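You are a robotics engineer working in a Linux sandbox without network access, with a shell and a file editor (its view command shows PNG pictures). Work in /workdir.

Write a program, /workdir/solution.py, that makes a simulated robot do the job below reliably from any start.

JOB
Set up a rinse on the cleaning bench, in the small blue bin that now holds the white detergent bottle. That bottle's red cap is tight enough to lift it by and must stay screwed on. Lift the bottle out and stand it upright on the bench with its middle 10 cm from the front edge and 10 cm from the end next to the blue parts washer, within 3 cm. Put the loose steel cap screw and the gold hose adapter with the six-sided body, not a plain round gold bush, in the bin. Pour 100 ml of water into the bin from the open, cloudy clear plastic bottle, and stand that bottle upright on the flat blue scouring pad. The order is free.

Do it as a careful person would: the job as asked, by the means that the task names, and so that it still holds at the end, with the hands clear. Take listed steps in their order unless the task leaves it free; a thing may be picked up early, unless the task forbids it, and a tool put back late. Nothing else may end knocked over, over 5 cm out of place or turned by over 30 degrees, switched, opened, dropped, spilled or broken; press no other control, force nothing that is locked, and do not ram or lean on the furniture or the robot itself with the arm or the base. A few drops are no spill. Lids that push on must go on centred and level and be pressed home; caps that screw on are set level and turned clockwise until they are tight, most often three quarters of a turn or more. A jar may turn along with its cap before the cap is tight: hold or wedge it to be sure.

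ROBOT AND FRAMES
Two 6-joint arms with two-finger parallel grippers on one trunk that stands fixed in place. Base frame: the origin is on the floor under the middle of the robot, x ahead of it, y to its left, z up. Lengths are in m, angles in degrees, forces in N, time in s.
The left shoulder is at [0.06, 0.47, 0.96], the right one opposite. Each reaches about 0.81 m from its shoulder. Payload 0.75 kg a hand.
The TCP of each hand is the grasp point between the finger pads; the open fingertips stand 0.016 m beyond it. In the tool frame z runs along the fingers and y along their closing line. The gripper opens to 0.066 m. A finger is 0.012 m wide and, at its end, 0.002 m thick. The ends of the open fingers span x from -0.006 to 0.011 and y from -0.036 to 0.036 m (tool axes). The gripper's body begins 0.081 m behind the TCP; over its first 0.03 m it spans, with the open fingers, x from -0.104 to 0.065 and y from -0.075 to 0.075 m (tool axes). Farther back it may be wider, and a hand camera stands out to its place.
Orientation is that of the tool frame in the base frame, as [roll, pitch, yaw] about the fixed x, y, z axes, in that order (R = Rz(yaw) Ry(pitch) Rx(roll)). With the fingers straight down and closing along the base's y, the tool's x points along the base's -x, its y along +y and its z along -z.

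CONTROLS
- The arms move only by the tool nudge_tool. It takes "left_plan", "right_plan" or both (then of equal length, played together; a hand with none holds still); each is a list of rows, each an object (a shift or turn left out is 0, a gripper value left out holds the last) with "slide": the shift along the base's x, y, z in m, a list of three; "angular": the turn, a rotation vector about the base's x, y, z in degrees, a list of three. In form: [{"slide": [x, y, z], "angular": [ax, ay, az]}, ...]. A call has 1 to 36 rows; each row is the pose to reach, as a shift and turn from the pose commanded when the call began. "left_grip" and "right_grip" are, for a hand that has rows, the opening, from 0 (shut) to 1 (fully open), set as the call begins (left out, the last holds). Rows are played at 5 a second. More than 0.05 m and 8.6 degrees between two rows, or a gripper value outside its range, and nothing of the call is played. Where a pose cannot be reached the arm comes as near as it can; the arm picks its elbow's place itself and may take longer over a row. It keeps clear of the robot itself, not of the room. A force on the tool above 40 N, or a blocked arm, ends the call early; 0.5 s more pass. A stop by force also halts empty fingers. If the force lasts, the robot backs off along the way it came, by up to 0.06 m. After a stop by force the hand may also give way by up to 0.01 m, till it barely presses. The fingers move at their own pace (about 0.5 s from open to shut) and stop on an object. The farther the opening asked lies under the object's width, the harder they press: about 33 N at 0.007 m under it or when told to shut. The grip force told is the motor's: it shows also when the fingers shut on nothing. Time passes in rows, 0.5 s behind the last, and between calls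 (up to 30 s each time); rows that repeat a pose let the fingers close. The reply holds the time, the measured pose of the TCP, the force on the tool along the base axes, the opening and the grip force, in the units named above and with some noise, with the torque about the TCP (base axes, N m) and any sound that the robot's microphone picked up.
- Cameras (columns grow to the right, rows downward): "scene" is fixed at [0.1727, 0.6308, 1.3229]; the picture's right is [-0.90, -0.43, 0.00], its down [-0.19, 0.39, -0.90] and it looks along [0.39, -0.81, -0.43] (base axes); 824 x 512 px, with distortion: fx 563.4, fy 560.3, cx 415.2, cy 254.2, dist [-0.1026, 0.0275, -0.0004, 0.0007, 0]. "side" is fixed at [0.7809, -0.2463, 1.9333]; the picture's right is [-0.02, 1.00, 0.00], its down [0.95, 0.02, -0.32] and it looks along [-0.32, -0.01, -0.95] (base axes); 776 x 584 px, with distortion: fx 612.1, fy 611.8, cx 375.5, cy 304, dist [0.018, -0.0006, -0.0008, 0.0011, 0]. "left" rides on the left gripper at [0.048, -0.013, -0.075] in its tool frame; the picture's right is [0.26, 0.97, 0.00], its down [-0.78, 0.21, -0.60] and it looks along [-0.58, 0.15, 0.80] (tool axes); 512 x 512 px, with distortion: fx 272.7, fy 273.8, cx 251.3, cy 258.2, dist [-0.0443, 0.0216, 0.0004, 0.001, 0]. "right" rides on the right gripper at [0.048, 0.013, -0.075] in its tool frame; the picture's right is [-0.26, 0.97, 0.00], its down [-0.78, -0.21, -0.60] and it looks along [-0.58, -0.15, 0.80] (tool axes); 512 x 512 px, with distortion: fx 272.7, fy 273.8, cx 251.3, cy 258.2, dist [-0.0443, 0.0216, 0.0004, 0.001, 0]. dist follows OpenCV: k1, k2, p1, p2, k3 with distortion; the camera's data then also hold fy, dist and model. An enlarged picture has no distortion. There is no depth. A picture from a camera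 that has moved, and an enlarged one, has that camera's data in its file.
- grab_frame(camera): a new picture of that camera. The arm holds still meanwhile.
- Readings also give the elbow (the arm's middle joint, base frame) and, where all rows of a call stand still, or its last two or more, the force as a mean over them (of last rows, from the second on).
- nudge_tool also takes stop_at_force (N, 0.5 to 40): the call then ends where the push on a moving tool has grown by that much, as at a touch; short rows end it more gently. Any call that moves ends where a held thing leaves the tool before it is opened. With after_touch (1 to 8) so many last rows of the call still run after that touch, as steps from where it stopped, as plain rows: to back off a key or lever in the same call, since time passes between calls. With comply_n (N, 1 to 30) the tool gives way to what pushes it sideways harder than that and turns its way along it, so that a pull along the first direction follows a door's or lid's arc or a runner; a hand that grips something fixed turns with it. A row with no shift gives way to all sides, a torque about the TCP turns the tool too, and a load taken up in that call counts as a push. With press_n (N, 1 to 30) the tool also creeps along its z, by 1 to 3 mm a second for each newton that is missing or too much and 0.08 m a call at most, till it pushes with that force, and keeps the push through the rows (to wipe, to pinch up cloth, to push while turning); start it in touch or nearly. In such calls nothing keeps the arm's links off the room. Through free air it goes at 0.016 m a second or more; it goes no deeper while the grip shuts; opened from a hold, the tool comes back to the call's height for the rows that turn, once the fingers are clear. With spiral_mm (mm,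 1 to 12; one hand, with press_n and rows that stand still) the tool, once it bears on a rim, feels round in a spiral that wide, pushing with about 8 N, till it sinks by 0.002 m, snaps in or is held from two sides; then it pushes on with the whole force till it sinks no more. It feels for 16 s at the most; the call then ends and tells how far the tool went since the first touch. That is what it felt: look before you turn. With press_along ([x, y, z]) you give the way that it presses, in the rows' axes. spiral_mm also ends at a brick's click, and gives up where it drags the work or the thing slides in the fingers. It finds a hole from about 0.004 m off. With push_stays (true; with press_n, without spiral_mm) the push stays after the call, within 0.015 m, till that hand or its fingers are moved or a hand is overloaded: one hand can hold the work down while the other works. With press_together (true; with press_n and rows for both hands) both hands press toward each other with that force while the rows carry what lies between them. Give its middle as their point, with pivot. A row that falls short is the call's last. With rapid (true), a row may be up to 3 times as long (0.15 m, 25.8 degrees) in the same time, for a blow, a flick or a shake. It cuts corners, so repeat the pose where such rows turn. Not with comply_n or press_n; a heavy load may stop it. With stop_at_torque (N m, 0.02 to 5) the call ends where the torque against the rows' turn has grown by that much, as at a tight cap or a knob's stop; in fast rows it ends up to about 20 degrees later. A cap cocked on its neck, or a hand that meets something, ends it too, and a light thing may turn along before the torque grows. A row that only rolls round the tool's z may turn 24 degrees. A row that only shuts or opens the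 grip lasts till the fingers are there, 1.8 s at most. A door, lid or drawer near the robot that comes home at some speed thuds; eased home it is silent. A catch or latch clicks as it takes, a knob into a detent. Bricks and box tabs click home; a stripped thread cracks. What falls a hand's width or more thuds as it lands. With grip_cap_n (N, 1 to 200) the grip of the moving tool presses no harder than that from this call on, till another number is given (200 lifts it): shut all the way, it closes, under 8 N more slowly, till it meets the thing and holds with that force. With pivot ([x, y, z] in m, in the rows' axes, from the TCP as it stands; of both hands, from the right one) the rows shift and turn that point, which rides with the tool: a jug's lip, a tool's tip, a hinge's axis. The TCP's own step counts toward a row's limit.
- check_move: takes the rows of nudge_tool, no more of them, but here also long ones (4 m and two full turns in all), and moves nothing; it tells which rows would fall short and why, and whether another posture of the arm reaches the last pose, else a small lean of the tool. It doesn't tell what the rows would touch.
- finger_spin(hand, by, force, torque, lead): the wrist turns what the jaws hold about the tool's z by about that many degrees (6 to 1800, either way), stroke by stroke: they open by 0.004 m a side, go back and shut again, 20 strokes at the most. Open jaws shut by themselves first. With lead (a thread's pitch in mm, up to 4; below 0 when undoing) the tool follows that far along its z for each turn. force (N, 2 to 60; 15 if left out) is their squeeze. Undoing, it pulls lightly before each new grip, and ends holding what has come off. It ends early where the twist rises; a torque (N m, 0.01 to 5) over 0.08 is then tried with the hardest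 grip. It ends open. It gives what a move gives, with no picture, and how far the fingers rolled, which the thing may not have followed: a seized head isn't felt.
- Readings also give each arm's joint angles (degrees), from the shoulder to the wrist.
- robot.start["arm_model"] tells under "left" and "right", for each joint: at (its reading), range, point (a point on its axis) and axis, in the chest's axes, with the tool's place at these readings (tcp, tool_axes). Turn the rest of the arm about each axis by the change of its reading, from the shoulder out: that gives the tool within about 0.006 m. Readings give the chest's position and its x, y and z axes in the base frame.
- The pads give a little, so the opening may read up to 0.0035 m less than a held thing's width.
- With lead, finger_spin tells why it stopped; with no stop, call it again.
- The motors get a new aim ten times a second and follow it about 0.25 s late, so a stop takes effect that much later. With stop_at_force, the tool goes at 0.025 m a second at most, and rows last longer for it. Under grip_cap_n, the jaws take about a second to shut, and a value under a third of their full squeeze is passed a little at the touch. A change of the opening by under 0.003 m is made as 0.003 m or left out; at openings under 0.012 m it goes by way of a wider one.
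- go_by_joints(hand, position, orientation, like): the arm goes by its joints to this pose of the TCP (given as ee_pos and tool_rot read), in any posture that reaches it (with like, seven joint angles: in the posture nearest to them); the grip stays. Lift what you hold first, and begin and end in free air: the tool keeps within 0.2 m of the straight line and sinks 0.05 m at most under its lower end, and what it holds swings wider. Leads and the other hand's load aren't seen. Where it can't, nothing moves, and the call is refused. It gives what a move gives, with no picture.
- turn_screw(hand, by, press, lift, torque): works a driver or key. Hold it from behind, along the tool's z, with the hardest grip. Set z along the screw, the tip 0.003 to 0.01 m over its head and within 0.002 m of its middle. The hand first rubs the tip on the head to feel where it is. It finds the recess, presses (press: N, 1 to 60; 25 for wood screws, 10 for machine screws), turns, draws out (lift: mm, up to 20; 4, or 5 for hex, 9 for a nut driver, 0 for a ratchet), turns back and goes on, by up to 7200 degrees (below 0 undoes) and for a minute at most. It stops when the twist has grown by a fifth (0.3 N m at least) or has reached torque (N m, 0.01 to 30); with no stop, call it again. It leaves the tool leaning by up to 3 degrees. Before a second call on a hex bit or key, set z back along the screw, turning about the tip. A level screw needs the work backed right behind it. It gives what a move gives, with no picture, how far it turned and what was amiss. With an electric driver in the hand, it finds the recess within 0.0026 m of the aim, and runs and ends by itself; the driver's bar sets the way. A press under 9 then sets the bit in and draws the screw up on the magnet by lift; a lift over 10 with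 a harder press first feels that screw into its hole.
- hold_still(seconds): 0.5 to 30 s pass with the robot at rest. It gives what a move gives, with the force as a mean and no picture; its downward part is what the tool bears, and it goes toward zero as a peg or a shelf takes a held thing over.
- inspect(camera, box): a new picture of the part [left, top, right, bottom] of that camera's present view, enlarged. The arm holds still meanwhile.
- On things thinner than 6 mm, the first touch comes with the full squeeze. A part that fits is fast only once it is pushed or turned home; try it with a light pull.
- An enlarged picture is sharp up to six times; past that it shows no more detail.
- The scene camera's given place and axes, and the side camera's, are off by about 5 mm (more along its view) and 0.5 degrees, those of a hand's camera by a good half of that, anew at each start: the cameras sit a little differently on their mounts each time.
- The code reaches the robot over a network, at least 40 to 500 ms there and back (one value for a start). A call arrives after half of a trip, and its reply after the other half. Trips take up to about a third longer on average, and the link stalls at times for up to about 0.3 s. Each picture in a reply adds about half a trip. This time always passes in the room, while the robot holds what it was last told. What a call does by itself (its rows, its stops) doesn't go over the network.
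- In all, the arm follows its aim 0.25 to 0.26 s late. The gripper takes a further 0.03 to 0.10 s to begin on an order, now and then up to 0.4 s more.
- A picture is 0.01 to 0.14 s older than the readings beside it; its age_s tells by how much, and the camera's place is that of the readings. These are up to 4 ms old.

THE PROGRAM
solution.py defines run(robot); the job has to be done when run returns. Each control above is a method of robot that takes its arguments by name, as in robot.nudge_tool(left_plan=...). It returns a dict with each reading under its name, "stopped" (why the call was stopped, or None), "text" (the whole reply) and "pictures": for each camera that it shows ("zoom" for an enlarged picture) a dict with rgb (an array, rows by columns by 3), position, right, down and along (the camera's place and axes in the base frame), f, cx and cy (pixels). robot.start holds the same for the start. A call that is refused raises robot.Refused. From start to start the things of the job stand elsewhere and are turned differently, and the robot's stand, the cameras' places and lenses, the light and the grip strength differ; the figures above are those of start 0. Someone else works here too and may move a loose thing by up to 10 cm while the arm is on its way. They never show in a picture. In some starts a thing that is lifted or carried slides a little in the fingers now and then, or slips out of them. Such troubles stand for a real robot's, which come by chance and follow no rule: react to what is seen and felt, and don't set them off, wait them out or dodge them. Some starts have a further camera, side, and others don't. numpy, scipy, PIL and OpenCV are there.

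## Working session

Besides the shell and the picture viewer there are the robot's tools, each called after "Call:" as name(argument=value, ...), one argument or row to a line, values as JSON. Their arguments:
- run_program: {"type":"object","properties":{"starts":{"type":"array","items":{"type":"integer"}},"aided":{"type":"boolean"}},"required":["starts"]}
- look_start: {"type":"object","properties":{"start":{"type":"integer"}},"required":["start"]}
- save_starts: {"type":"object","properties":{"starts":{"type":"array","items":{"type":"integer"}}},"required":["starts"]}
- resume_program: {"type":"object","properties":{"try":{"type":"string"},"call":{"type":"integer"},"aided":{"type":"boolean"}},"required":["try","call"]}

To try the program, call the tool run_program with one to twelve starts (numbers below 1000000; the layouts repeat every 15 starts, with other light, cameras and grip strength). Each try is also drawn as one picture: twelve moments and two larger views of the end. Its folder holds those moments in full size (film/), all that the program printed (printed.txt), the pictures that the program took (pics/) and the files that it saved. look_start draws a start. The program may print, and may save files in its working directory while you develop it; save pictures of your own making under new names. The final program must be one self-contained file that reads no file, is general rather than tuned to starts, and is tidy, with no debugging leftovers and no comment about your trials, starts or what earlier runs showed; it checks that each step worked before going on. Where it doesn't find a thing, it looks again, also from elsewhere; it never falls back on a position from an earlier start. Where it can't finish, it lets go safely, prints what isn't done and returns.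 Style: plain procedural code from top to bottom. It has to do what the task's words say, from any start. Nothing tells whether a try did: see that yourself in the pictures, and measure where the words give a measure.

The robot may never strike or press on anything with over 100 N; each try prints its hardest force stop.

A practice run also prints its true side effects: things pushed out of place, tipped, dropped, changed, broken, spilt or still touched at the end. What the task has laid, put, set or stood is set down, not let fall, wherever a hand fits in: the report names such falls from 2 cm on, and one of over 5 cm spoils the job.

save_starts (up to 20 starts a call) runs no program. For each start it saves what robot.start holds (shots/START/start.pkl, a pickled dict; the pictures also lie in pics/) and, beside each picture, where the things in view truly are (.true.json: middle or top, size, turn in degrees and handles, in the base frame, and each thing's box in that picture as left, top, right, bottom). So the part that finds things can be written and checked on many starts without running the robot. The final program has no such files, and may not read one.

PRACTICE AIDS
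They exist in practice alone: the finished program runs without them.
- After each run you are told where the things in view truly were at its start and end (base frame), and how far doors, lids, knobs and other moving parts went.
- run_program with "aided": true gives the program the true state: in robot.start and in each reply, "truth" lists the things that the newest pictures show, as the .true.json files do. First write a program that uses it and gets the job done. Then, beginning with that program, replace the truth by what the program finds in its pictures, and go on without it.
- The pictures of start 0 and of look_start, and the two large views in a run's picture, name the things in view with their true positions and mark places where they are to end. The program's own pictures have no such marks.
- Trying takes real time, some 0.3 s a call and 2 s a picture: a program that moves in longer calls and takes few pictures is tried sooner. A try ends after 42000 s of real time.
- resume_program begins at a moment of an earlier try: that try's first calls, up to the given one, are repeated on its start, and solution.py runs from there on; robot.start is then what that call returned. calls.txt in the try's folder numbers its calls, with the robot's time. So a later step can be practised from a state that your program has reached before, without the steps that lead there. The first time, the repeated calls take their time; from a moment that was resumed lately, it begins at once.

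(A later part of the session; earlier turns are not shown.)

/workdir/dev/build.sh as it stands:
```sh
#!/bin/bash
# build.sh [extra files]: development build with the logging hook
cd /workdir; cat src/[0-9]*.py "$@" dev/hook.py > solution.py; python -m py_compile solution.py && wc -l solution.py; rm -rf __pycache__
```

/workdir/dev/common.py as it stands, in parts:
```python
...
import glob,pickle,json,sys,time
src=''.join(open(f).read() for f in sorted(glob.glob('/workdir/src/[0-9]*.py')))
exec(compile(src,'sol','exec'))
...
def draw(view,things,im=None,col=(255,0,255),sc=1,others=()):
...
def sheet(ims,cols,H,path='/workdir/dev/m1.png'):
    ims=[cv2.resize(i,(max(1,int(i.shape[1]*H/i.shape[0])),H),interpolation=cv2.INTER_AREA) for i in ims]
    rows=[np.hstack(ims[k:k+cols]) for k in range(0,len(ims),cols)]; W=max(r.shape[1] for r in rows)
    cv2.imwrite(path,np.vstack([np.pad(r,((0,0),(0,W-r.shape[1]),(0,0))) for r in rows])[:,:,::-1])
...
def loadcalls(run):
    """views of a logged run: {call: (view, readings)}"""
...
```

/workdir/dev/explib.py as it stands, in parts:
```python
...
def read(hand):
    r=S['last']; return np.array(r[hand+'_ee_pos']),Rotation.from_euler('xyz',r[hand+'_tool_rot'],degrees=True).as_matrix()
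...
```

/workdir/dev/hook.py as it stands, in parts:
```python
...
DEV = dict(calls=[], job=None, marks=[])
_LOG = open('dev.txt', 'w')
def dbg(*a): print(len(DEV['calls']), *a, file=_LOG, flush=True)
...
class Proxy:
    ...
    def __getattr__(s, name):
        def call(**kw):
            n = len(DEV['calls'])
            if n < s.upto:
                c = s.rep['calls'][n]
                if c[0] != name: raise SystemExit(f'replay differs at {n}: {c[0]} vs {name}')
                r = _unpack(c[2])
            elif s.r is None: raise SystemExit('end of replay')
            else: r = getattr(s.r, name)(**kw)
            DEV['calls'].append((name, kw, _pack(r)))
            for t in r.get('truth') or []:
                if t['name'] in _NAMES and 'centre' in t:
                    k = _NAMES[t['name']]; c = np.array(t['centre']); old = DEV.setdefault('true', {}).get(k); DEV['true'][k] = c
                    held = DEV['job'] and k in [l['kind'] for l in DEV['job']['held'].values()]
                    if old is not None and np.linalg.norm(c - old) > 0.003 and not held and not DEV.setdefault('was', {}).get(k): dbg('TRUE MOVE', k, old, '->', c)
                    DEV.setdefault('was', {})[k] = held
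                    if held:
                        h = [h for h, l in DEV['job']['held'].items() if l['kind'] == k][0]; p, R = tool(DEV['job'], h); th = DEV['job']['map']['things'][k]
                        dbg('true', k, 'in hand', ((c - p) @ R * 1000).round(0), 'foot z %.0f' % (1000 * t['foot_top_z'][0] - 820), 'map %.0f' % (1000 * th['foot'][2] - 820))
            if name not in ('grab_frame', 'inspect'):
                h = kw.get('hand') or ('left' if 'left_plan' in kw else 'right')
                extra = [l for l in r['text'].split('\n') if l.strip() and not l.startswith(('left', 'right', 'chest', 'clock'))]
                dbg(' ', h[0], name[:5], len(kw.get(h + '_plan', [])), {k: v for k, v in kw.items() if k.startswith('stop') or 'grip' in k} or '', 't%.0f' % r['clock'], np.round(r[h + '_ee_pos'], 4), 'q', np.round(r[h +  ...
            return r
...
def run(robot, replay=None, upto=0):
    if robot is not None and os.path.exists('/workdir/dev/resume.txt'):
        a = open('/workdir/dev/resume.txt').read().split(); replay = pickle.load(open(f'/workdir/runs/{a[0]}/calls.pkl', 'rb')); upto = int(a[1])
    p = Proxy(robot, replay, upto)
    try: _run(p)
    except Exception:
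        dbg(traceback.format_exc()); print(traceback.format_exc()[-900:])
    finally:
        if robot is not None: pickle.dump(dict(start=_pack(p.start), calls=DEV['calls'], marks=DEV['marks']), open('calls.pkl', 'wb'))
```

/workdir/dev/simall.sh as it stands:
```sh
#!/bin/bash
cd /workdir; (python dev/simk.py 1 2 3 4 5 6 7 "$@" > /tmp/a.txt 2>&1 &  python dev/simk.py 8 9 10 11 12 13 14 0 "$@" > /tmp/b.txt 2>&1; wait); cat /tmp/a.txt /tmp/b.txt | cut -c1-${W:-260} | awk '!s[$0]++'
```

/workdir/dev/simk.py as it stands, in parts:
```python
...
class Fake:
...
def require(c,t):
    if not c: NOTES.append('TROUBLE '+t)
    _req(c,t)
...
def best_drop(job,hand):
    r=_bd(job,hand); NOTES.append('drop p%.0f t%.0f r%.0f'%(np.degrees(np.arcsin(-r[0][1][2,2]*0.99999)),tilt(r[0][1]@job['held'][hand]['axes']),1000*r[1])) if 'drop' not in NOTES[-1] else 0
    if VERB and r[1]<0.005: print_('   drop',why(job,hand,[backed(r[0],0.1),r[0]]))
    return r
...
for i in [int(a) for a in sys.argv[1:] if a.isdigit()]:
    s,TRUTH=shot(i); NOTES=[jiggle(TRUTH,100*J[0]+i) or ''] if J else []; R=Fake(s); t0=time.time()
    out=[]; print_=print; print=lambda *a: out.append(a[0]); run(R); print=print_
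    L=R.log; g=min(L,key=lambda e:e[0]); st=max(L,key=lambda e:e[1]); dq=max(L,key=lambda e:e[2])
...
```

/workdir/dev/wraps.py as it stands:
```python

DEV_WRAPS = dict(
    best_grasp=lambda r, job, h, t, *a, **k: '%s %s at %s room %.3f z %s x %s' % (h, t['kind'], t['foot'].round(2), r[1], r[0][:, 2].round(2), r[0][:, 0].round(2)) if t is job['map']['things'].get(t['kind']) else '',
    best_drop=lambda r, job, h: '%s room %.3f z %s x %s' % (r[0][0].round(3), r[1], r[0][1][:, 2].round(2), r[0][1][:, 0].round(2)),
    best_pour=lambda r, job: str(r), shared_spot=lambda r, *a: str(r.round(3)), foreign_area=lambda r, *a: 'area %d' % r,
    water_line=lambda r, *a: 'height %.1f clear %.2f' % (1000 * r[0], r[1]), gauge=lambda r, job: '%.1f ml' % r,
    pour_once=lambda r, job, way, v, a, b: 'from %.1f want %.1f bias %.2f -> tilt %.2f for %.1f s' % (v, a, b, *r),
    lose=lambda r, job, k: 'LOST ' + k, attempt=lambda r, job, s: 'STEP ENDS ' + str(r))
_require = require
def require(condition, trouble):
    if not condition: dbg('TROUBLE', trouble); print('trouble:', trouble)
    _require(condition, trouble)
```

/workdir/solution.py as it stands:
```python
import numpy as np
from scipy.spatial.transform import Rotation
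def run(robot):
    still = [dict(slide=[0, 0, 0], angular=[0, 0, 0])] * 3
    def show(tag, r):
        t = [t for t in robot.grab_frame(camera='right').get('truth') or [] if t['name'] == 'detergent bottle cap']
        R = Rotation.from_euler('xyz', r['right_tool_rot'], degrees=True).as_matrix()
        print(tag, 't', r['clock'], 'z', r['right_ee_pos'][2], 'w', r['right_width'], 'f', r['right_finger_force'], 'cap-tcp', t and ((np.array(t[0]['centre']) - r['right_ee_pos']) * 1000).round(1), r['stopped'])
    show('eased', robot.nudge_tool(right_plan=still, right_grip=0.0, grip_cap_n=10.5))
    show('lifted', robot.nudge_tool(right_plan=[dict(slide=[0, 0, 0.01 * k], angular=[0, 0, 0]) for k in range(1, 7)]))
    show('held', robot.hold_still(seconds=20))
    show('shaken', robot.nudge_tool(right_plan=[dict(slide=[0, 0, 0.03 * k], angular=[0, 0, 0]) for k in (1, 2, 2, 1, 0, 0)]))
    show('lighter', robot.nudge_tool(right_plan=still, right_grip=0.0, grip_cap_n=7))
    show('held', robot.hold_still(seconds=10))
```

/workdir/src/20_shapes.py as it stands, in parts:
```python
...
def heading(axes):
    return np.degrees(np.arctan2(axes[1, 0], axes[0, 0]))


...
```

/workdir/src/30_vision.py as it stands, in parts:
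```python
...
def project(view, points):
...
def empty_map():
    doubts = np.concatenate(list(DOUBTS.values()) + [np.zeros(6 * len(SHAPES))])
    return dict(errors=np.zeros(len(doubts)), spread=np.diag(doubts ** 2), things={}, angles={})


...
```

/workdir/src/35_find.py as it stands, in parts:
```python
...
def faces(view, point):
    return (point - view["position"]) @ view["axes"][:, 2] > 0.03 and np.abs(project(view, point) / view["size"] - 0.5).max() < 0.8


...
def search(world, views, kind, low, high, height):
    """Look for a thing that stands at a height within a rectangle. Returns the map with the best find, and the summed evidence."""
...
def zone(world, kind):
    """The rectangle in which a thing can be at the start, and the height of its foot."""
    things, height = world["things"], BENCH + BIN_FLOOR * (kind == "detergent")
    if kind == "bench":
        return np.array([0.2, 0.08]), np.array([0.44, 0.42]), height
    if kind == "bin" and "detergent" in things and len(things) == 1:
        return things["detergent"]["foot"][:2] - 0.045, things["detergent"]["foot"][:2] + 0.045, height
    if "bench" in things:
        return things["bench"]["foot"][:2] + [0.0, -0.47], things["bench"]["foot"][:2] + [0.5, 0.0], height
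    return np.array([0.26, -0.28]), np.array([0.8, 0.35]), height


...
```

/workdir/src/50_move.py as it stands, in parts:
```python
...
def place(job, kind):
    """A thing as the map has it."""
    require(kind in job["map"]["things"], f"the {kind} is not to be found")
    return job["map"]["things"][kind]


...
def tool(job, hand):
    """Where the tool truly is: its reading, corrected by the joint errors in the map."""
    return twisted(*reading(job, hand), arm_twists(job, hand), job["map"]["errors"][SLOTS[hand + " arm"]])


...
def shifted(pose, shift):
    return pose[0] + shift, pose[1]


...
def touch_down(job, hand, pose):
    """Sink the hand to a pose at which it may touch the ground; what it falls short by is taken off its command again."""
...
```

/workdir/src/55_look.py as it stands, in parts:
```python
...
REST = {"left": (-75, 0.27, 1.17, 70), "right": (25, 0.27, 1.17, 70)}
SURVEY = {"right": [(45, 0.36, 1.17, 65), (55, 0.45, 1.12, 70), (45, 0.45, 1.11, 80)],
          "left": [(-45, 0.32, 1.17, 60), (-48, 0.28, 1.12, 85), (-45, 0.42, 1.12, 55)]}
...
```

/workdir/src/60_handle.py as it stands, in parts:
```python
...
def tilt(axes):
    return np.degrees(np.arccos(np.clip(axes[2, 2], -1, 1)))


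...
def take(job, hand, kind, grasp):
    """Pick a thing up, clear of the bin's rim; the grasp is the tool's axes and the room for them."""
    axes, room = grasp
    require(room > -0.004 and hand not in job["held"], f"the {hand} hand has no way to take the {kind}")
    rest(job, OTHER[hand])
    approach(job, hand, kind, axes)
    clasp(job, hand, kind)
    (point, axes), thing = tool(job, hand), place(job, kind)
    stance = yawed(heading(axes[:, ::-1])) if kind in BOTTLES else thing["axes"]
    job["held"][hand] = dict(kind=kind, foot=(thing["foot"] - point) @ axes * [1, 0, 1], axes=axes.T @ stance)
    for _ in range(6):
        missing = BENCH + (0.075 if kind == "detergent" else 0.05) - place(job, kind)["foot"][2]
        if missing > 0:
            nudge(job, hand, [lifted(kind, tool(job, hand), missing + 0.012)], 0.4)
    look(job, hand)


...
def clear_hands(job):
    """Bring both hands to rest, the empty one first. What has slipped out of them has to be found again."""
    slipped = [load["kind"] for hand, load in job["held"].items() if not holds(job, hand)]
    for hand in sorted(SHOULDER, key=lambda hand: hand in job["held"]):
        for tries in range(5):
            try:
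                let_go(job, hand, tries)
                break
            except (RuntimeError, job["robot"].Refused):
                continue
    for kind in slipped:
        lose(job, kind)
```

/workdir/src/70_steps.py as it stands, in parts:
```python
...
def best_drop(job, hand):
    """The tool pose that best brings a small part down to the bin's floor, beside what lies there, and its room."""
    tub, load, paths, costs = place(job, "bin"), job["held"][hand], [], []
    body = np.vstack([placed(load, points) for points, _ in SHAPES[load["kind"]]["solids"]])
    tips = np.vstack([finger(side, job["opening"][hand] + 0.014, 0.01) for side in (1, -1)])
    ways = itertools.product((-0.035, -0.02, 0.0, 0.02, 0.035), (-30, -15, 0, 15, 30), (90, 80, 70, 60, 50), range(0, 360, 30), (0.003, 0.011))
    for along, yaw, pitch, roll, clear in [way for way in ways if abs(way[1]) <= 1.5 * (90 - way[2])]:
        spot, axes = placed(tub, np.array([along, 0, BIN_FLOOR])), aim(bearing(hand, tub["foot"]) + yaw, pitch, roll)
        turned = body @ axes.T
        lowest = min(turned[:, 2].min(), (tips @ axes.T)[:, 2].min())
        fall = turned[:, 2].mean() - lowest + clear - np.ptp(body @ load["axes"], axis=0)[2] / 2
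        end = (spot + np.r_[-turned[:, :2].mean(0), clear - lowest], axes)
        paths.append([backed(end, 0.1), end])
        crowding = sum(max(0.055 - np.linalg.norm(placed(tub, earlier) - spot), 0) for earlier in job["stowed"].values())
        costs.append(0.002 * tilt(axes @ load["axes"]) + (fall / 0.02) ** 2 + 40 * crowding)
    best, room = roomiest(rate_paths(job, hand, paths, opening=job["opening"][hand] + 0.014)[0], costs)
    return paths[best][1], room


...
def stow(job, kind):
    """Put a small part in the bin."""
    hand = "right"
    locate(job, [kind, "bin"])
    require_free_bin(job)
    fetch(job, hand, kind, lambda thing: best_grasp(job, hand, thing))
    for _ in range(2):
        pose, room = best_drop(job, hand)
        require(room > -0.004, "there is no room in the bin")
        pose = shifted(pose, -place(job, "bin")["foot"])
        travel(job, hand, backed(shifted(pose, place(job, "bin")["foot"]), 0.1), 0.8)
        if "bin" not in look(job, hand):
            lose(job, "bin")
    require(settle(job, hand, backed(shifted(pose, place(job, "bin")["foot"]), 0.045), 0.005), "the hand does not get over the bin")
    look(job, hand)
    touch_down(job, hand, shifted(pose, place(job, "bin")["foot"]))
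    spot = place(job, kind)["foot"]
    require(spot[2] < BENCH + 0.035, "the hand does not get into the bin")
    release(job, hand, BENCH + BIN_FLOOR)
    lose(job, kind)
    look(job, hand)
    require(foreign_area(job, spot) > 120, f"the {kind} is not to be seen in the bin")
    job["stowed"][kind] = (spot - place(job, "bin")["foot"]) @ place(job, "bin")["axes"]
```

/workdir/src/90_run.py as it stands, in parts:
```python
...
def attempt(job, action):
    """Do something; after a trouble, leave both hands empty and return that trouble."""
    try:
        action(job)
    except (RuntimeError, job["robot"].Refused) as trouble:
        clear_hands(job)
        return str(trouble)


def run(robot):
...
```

```bash
cd /workdir; python - <<'EOF'
def sub(f, a, b, n=1):
    p='/workdir/'+f; s=open(p).read(); assert s.count(a)==n, (f, a[:50], s.count(a)); open(p,'w').write(s.replace(a,b))
sub('src/55_look.py','(45, 0.45, 1.11, 80)],','(45, 0.45, 1.11, 80), (45, 0.3, 1.13, 64)],')
sub('src/35_find.py','''        return things["bench"]["foot"][:2] + [0.0, -0.47], things["bench"]["foot"][:2] + [0.5, 0.0], height
''','''        depth = {"screw": 0.32, "adapter": 0.32, "water bottle": 0.37, "pad": 0.5}.get(kind, 0.43)
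        return things["bench"]["foot"][:2] + [0.0, -0.47], things["bench"]["foot"][:2] + [depth, 0.0], height
''')
sub('src/35_find.py','"""The rectangle in which a thing can be at the start, and the height of its foot."""','"""The rectangle in which a thing is looked for, and the height of its foot."""')
EOF
cat > dev/t_tmp.py <<'EOF'
exec(open('/workdir/dev/common.py').read())
D,start,V,get=loadcalls('020_start7'); ims=[]
M=[m for m in D['marks'] if 70<m[0]<110 and m[1] and V[m[0]][0]=='right']
_st=stances
for n,cam,things,conf,missed in M:
    if 'adapter' in things: continue
    view=dict(get(n)[0],**cam); b=things['bin']['foot']
    w=empty_map(); w['spread'][:]=0
    if not faces(view,b): continue
    res=[]
    for name,sel in (('up',slice(0,3)),('top',slice(3,99))):
        stances=lambda k,toppled: _st(k,True)[sel]
        res.append(search(w,[view],'adapter',b[:2]-0.07,b[:2]+0.07,BENCH+0.003))
    print(n,['%.2f'%r[1] for r in res],[r[0]['things']['adapter']['foot'].round(3) for r in res if r[1]],'%.0f'%heading(res[1][0]['things']['adapter']['axes'][:,::-1]) if res[1][1] else '')
    if res[1][1]>0.3:
        t=res[1][0]['things']['adapter']; im=draw(view,[t],None,(255,0,255),3); c=(3*project(view,t['foot'])).astype(int); im=np.pad(im,((150,150),(150,150),(0,0)))[c[1]:c[1]+300,c[0]:c[0]+300]; ims.append(im)
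sheet(ims[:8],4,260)
EOF
python dev/t_tmp.py
```

```text
75 ['0.16', '0.80'] [array([ 0.393, -0.07 ,  0.823]), array([ 0.471, -0.075,  0.838])] 150
94 ['0.10', '0.32'] [array([ 0.533, -0.042,  0.823]), array([ 0.471, -0.075,  0.838])] 149
96 ['0.11', '0.37'] [array([ 0.536, -0.038,  0.823]), array([ 0.471, -0.075,  0.838])] 150
98 ['0.12', '0.20'] [array([ 0.457, -0.019,  0.823]), array([ 0.454, -0.085,  0.838])] 44
105 ['0.13', '0.49'] [array([ 0.478, -0.068,  0.823]), array([ 0.481, -0.074,  0.838])] 149
108 ['0.01', '0.03'] [array([ 0.435, -0.049,  0.823]), array([ 0.42 , -0.041,  0.838])] -83
```

View /workdir/dev/m1.png

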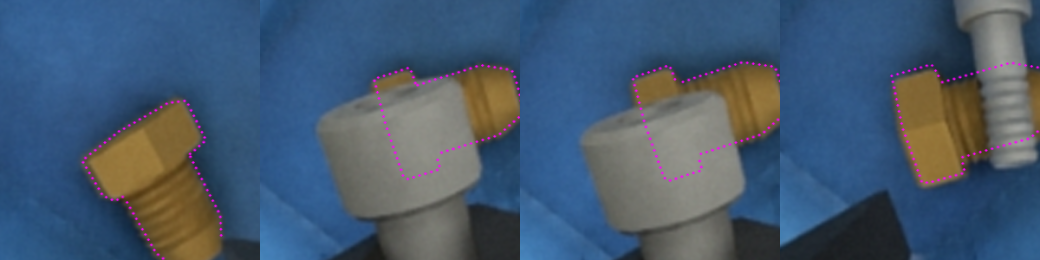

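```bash
cd /workdir; python - <<'EOF'
p='/workdir/dev/simk.py'; s=open(p).read()
s=s.replace("R=Fake(s); t0=time.time()","R=Fake(s); t0=time.time()\n    if 'top' in sys.argv: ax,rise=stances('adapter',True)[3+(7*i)%18]; TRUTH['adapter']=dict(TRUTH['adapter'],axes=ax,foot=TRUTH['adapter']['foot']+rise*UP-0.01*ax[:,2]*[1,1,0])")
open(p,'w').write(s)
EOF
time W=230 dev/simall.sh top | grep -v "^    gap" 
```

```text
1 r:det p15 r9 r:scr p70 r9 drop p60 t26 r2 r:ada p80 r21 drop p50 t134 r-3 TROUBLE the hand does not get into the bin spot(49,-10) r:ada p70 r32 drop p50 t96 r-3 spot(49,4) l:wat-UNDER p30 r17 r:wat p22 r34 pour (0.025, 0.12, 6) 
2 l:det p25 r25 r:scr p80 r35 drop p70 t22 r11 r:ada p70 r-4 drop p70 t69 r14 r:wat p22 r29 pour (0.0, 0.12, 12) r25 spot(35,9) l:wat-UNDER p30 r42  | calls 114 t 276 cpu 23
3 r:det p15 r16 r:scr p70 r26 drop p80 t10 r13 r:ada p60 r18 drop p70 t136 r15 TROUBLE the hand does not get into the bin spot(35,-10) r:ada p80 r26 drop p70 t140 r12 TROUBLE the hand does not get into the bin spot(35,-10) r:ada p
4 l:det p15 r18 r:scr p80 r23 drop p70 t17 r12 r:ada p40 r17 drop p60 t72 r11 r:wat p22 r33 pour (0.0, 0.12, 0) r21 spot(35,9) l:wat-UNDER p30 r42  | calls 115 t 289 cpu 26
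5 r:det p15 r16 r:scr p90 r38 drop p70 t20 r9 r:ada p70 r24 drop p90 t114 r3 r:wat p22 r50 pour (0.0, 0.12, -18) r21 spot(56,1) l:wat p30 r17  | calls 115 t 292 cpu 27
6 r:det p15 r30 r:scr p80 r24 drop p80 t3 r16 r:ada p80 r42 drop p90 t110 r9 r:wat p22 r41 pour (0.0, 0.13, -12) r35 spot(56,-1) l:wat p30 r14  | calls 113 t 260 cpu 29
7 r:det p15 r16 r:scr p80 r40 drop p80 t18 r16 r:ada p50 r18 drop p70 t45 r17 r:wat p22 r31 pour (0.0, 0.13, 6) r35 spot(35,4) l:wat-UNDER p30 r28  | calls 115 t 269 cpu 21
8 r:det p15 r16 r:scr p70 r18 drop p70 t24 r15 r:ada p60 r42 drop p60 t103 r12 r:wat p22 r31 pour (0.0, 0.12, 6) r25 spot(35,4) l:wat p40 r36  | calls 115 t 292 cpu 27
9 l:det p25 r26 r:scr p70 r42 drop p80 t10 r8 r:ada p50 r19 drop p60 t86 r11 r:wat p22 r30 pour (0.0, 0.12, 12) r25 spot(35,9) l:wat-UNDER p30 r42  | calls 113 t 283 cpu 23
10 l:det p15 r16 r:scr p80 r30 drop p70 t11 r3 r:ada p80 r27 drop p80 t89 r8 r:wat p22 r28 pour (0.0, 0.12, -6) r17 spot(35,9) l:wat-UNDER p30 r42  | calls 118 t 304 cpu 29
11 r:det p15 r30 r:scr p80 r28 drop p80 t0 r16 r:ada p50 r22 drop p90 t140 r14 TROUBLE the hand does not get into the bin spot(35,-15) r:ada p80 r47 drop p90 t130 r14 r:wat p22 r21 pour (0.0, 0.13, -12) r35 spot(35,-1) l:wat-UNDER
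12 r:det p15 r30 r:scr p90 r47 drop p70 t20 r14 r:ada p70 r29 drop p80 t89 r8 r:wat p22 r39 pour (0.0, 0.13, 0) r33 spot(35,-1) l:wat p30 r22  | calls 114 t 279 cpu 29
13 r:det p15 r30 r:scr p60 r18 drop p80 t20 r17 r:ada p70 r43 drop p90 t120 r8 TROUBLE the hand does not get into the bin spot(35,-11) r:ada p80 r33 drop p90 t110 r12 r:wat p22 r44 pour (0.0, 0.13, -12) r35 spot(35,-1) l:wat-UNDER
14 r:det p15 r16 r:scr p80 r15 drop p70 t11 r15 r:ada p80 r34 drop p90 t97 r9 r:wat p22 r44 pour (0.0, 0.12, -6) r25 spot(35,4) l:wat-UNDER p22 r27  | calls 112 t 266 cpu 25
0 r:det p15 r20 r:scr p80 r15 drop p70 t17 r13 r:ada p80 r25 drop p70 t90 r11 r:wat p22 r45 pour (0.0, 0.13, 0) r34 spot(40,-1) l:wat-UNDER p22 r39  | calls 112 t 251 cpu 26
real	4m10.376s
user	7m51.928s
sys	0m5.860s
```

```bash
cd /workdir; python - <<'EOF'
def sub(f, a, b, n=1):
    p='/workdir/'+f; s=open(p).read(); assert s.count(a)==n, (f, a[:50], s.count(a)); open(p,'w').write(s.replace(a,b))
sub('src/60_handle.py','@ axes * [1, 0, 1], axes=axes.T @ stance)','@ axes * [1, 0, 1], axes=axes.T @ stance, ground=axes.T)')
sub('src/70_steps.py','np.ptp(body @ load["axes"], axis=0)[2] / 2','np.ptp(body @ load["ground"][:, 2]) / 2')
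sub('src/70_steps.py','tilt(axes @ load["axes"])','tilt(axes @ load["ground"])')
sub('src/70_steps.py','''    touch_down(job, hand, shifted(pose, place(job, "bin")["foot"]))
    spot = place(job, kind)["foot"]
    require(spot[2] < BENCH + 0.035, "the hand does not get into the bin")
''','''    pose = shifted(pose, place(job, "bin")["foot"])
    touch_down(job, hand, pose)
    require(tool(job, hand)[0][2] < pose[0][2] + 0.02, "the hand does not get into the bin")
    spot = place(job, kind)["foot"]
''')
sub('dev/simk.py',"tilt(r[0][1]@job['held'][hand]['axes'])","tilt(r[0][1]@job['held'][hand]['ground'])")
EOF
(python dev/simk.py 1 3 11 top > /tmp/a.txt 2>&1 &  python dev/simk.py 13 10 2 top > /tmp/b.txt 2>&1; wait); cat /tmp/a.txt /tmp/b.txt | cut -c1-200 | grep -v "^    gap"; W=200 dev/simall.sh | cut -c1-200
```

```text
1 r:det p15 r9 r:scr p70 r9 drop p60 t26 r2 r:ada p80 r21 drop p50 t36 r-3 spot(49,4) l:wat-UNDER p30 r17 r:wat p22 r34 pour (0.025, 0.12, 6) r9 spot(43,4) l:wat p22 r10  | calls 143 t 417 cpu 42
3 r:det p15 r16 r:scr p70 r26 drop p80 t10 r13 r:ada p60 r18 drop p70 t46 r15 r:wat p22 r44 pour (0.0, 0.13, 0) r32 spot(35,4) l:wat-UNDER p30 r37  | calls 114 t 270 cpu 25
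11 r:det p15 r30 r:scr p80 r28 drop p80 t0 r16 r:ada p50 r22 drop p90 t40 r14 r:wat p22 r21 pour (0.0, 0.13, -12) r35 spot(35,-1) l:wat-UNDER p22 r28  | calls 112 t 255 cpu 25
13 r:det p15 r30 r:scr p60 r18 drop p80 t20 r17 r:ada p70 r43 drop p90 t20 r11 r:wat p22 r44 pour (0.0, 0.13, -12) r35 spot(35,-1) l:wat-UNDER p22 r41  | calls 112 t 254 cpu 29
10 l:det p15 r16 r:scr p80 r30 drop p70 t11 r3 r:ada p80 r27 drop p80 t18 r8 r:wat p22 r28 pour (0.0, 0.12, -6) r17 spot(35,9) l:wat-UNDER p30 r42  | calls 118 t 304 cpu 30
2 l:det p25 r25 r:scr p80 r35 drop p70 t22 r11 r:ada p70 r-4 drop p80 t17 r8 r:wat p22 r29 pour (0.0, 0.12, 12) r25 spot(35,9) l:wat-UNDER p30 r42  | calls 115 t 283 cpu 23
1 r:det p15 r9 r:scr p70 r9 drop p50 t34 r4 r:ada p70 r38 drop p60 t16 r4 spot(49,4) l:wat-UNDER p30 r17 r:wat p22 r34 pour (0.025, 0.12, 6) r9 spot(43,4) l:wat p22 r10  | calls 142 t 404 cpu 38
    gap 5 r <lambda>>stow>touch_down>nudge | stretch 0.585 r <lambda>>stow>release>withdraw>nudge | dq 11 pour_water>right_bottle>nudge
2 l:det p25 r25 r:scr p80 r35 drop p70 t22 r11 r:ada p50 r16 drop p70 t20 r14 r:wat p22 r29 pour (0.0, 0.12, 12) r25 spot(35,9) l:wat-UNDER p30 r42  | calls 113 t 278 cpu 22
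    gap 11 r <lambda>>stow>touch_down>nudge | stretch 0.572 r <lambda>>stow>release>withdraw>nudge | dq 13 pour_water>right_bottle>nudge
3 r:det p15 r16 r:scr p70 r26 drop p80 t10 r13 r:ada p50 r31 drop p60 t20 r15 r:wat p22 r44 pour (0.0, 0.13, 0) r32 spot(35,4) l:wat-UNDER p30 r37  | calls 111 t 253 cpu 24
    gap 12 r stand_detergent>take>nudge | stretch 0.565 r <lambda>>stow>release>withdraw>nudge | dq 11 pour_water>right_bottle>nudge
4 l:det p15 r18 r:scr p80 r23 drop p70 t17 r12 r:ada p40 r29 drop p60 t27 r16 r:wat p22 r33 pour (0.0, 0.12, 0) r21 spot(35,9) l:wat-UNDER p30 r42  | calls 115 t 283 cpu 25
    gap 12 l stand_detergent>take>nudge | stretch 0.552 r <lambda>>stow>release>withdraw>nudge | dq 11 er_bottle>set_down>travel>move
5 r:det p15 r16 r:scr p90 r38 drop p70 t20 r9 r:ada p60 r44 drop p80 t22 r11 r:wat p22 r50 pour (0.0, 0.12, -18) r21 spot(56,1) l:wat p30 r17  | calls 112 t 274 cpu 27
    gap 8 r <lambda>>stow>touch_down>nudge | stretch 0.545 r stand_detergent>set_down>travel>move | dq 8 pour_water>right_bottle>nudge
6 r:det p15 r30 r:scr p90 r27 drop p80 t10 r17 r:ada p80 r44 drop p90 t10 r12 r:wat p22 r41 pour (0.0, 0.13, -12) r35 spot(56,-1) l:wat p30 r14  | calls 113 t 260 cpu 30
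    gap 12 r <lambda>>stow>release | stretch 0.553 r <lambda>>stow>travel>move | dq 9 pour_water>right_bottle>nudge
7 r:det p15 r16 r:scr p80 r40 drop p80 t18 r16 r:ada p40 r32 drop p60 t27 r17 r:wat p22 r31 pour (0.0, 0.13, 6) r35 spot(35,4) l:wat-UNDER p30 r28  | calls 113 t 254 cpu 21
    gap 12 r stand_detergent>take>nudge | stretch 0.557 r <lambda>>stow>release>withdraw>nudge | dq 11 pour_water>right_bottle>nudge
8 r:det p15 r16 r:scr p70 r18 drop p70 t24 r15 r:ada p60 r50 drop p60 t15 r14 r:wat p22 r31 pour (0.0, 0.12, 6) r25 spot(35,4) l:wat p40 r36  | calls 114 t 289 cpu 25
    gap 12 r stand_detergent>take>nudge | stretch 0.561 r <lambda>>stow>release>withdraw>nudge | dq 14 pour_water>right_bottle>nudge
9 l:det p25 r26 r:scr p70 r42 drop p80 t10 r8 r:ada p50 r33 drop p60 t20 r16 r:wat p22 r30 pour (0.0, 0.12, 12) r25 spot(35,9) l:wat-UNDER p30 r42  | calls 113 t 277 cpu 22
    gap 10 r <lambda>>stow>release>withdraw>nudge | stretch 0.575 r <lambda>>stow>release>withdraw>nudge | dq 13 pour_water>right_bottle>nudge
10 l:det p15 r16 r:scr p80 r30 drop p70 t11 r3 r:ada p70 r43 drop p80 t12 r9 r:wat p22 r28 pour (0.0, 0.12, -6) r17 spot(35,9) l:wat-UNDER p30 r42  | calls 116 t 292 cpu 27
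    gap 2 r <lambda>>stow>touch_down>nudge | stretch 0.575 r <lambda>>stow>travel>move | dq 10 er_bottle>set_down>travel>move
11 r:det p15 r30 r:scr p80 r40 drop p80 t5 r17 r:ada p60 r44 drop p90 t30 r14 r:wat p22 r21 pour (0.0, 0.13, -12) r35 spot(35,-1) l:wat-UNDER p22 r28  | calls 113 t 261 cpu 25
    gap 12 r stand_detergent>take>nudge | stretch 0.551 r <lambda>>stow>travel>move | dq 12 er_bottle>set_down>travel>move
12 r:det p15 r30 r:scr p90 r45 drop p70 t20 r14 r:ada p80 r37 drop p80 t19 r11 r:wat p22 r39 pour (0.0, 0.13, 0) r33 spot(35,-1) l:wat p30 r22  | calls 115 t 290 cpu 28
    gap 11 l stand_water_bottle>set_down>travel>move | stretch 0.559 r <lambda>>stow>release>withdraw>nudge | dq 13 pour_water>right_bottle>nudge
13 r:det p15 r30 r:scr p60 r18 drop p80 t20 r17 r:ada p70 r44 drop p90 t20 r13 r:wat p22 r44 pour (0.0, 0.13, -12) r35 spot(35,-1) l:wat-UNDER p22 r41  | calls 112 t 255 cpu 29
    gap 12 r stand_detergent>take>nudge | stretch 0.554 r <lambda>>stow>travel>move | dq 15 er_bottle>set_down>travel>move
14 r:det p15 r16 r:scr p80 r16 drop p70 t17 r12 r:ada p70 r44 drop p80 t29 r12 r:wat p22 r44 pour (0.0, 0.12, -6) r25 spot(35,4) l:wat-UNDER p22 r27  | calls 111 t 266 cpu 25
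    gap 12 r <lambda>>stow>touch_down>nudge | stretch 0.548 r <lambda>>stow>travel>move | dq 12 er_bottle>set_down>travel>move
0 r:det p15 r20 r:scr p90 r18 drop p80 t10 r11 r:ada p70 r38 drop p70 t10 r13 r:wat p22 r45 pour (0.0, 0.13, 0) r34 spot(40,-1) l:wat-UNDER p22 r39  | calls 111 t 259 cpu 25
    gap 11 r <lambda>>stow>release | stretch 0.567 r <lambda>>stow>release>withdraw>nudge | dq 14 pour_water>right_bottle>nudge
```

```bash
cd /workdir; python - <<'EOF'
def sub(f, a, b, n=1):
    p='/workdir/'+f; s=open(p).read(); assert s.count(a)==n, (f, a[:50], s.count(a)); open(p,'w').write(s.replace(a,b))
sub('src/90_run.py','except (RuntimeError, job["robot"].Refused) as trouble:','except Exception as trouble:')
sub('src/60_handle.py','except (RuntimeError, job["robot"].Refused):','except Exception:')
sub('dev/hook.py',"'t%.0f' % r['clock'],","'t%.0f' % r['clock'], 'W%.0f' % (time.time() - _T0),")
sub('dev/hook.py',"_LOG = open('dev.txt', 'w')","_LOG = open('dev.txt', 'w'); _T0 = time.time()")
open('/workdir/dev/wraps.py','a').write('''
_attempt, _let_go = attempt, let_go
def _traced(f):
    def g(*a):
        try: return f(*a)
        except RuntimeError as e: dbg('RAISED', e); raise
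        except Exception: dbg('Error', traceback.format_exc()); print(traceback.format_exc()[-500:]); raise
    return g
def attempt(job, action): return _attempt(job, _traced(action))
let_go = _traced(_let_go)
''')
EOF
dev/build.sh dev/wraps.py; ls dev/resume.txt 2>&1; cp -r src old/src_028
mkdir -p /tmp/rp && cd /tmp/rp && cat > rp.py <<'EOF'
import os; os.environ['OMP_NUM_THREADS']='1'
import pickle
exec(open('/workdir/solution.py').read())
# smoke test: the first calls of a logged try, with the fourth right-hand view left out
SURVEY['right']=SURVEY['right'][:3]
try: run(None, pickle.load(open('/workdir/runs/022_start103/calls.pkl','rb')), 999)
except SystemExit as e: print(e)
EOF
timeout 500 python rp.py; tail -8 dev.txt | cut -c1-200
```

```text
1697 solution.py
ls: cannot access 'dev/resume.txt': No such file or directory
replay differs at 29: grab_frame vs nudge_tool
24 track right det(500,-172,4|-0|t0) bin(500,-172,1|180|t0) wat(475,-24,1|-0|t0) sup [20, 30, 7] strain 1 [0.2s]
25   r nudge 3  t72 W52 [ 0.5008 -0.1726  1.0077] q [  48   14  110 -102   43  -59] F [-12. -10.   1.] w 0.066 0.1  
25 settle True err [-1.1  1.   0.3] [ 0.3 -0.   0.1] [0.0s]
26 track right det(500,-172,4|-0|t0) bin(500,-172,1|180|t0) wat(475,-24,1|-0|t0) sup [18, 13, 7] strain 3 [0.1s]
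26 settle True err [-0.1  1.  -0.3] [0.2 0.1 0.1] [0.0s]
27   r nudge 3 {'right_grip': 0.0, 'grip_cap_n': 200} t74 W52 [ 0.5023 -0.1727  1.008 ] q [  48   14  110 -102   43  -58] F [-8. -9. -0.] w 0.0353 32.9  
28   r nudge 3 {'right_grip': 0.0, 'grip_cap_n': 14} t76 W52 [ 0.5061 -0.1674  1.061 ] q [ 48  10 103 -86  42 -80] F [  0.  -1. -15.] w 0.0357 33.1  
29   r nudge 7  t77 W52 [ 0.5072 -0.1649  1.0915] q [ 48   9  99 -80  42 -89] F [  2.   1. -14.] w 0.0357 33.2  
```

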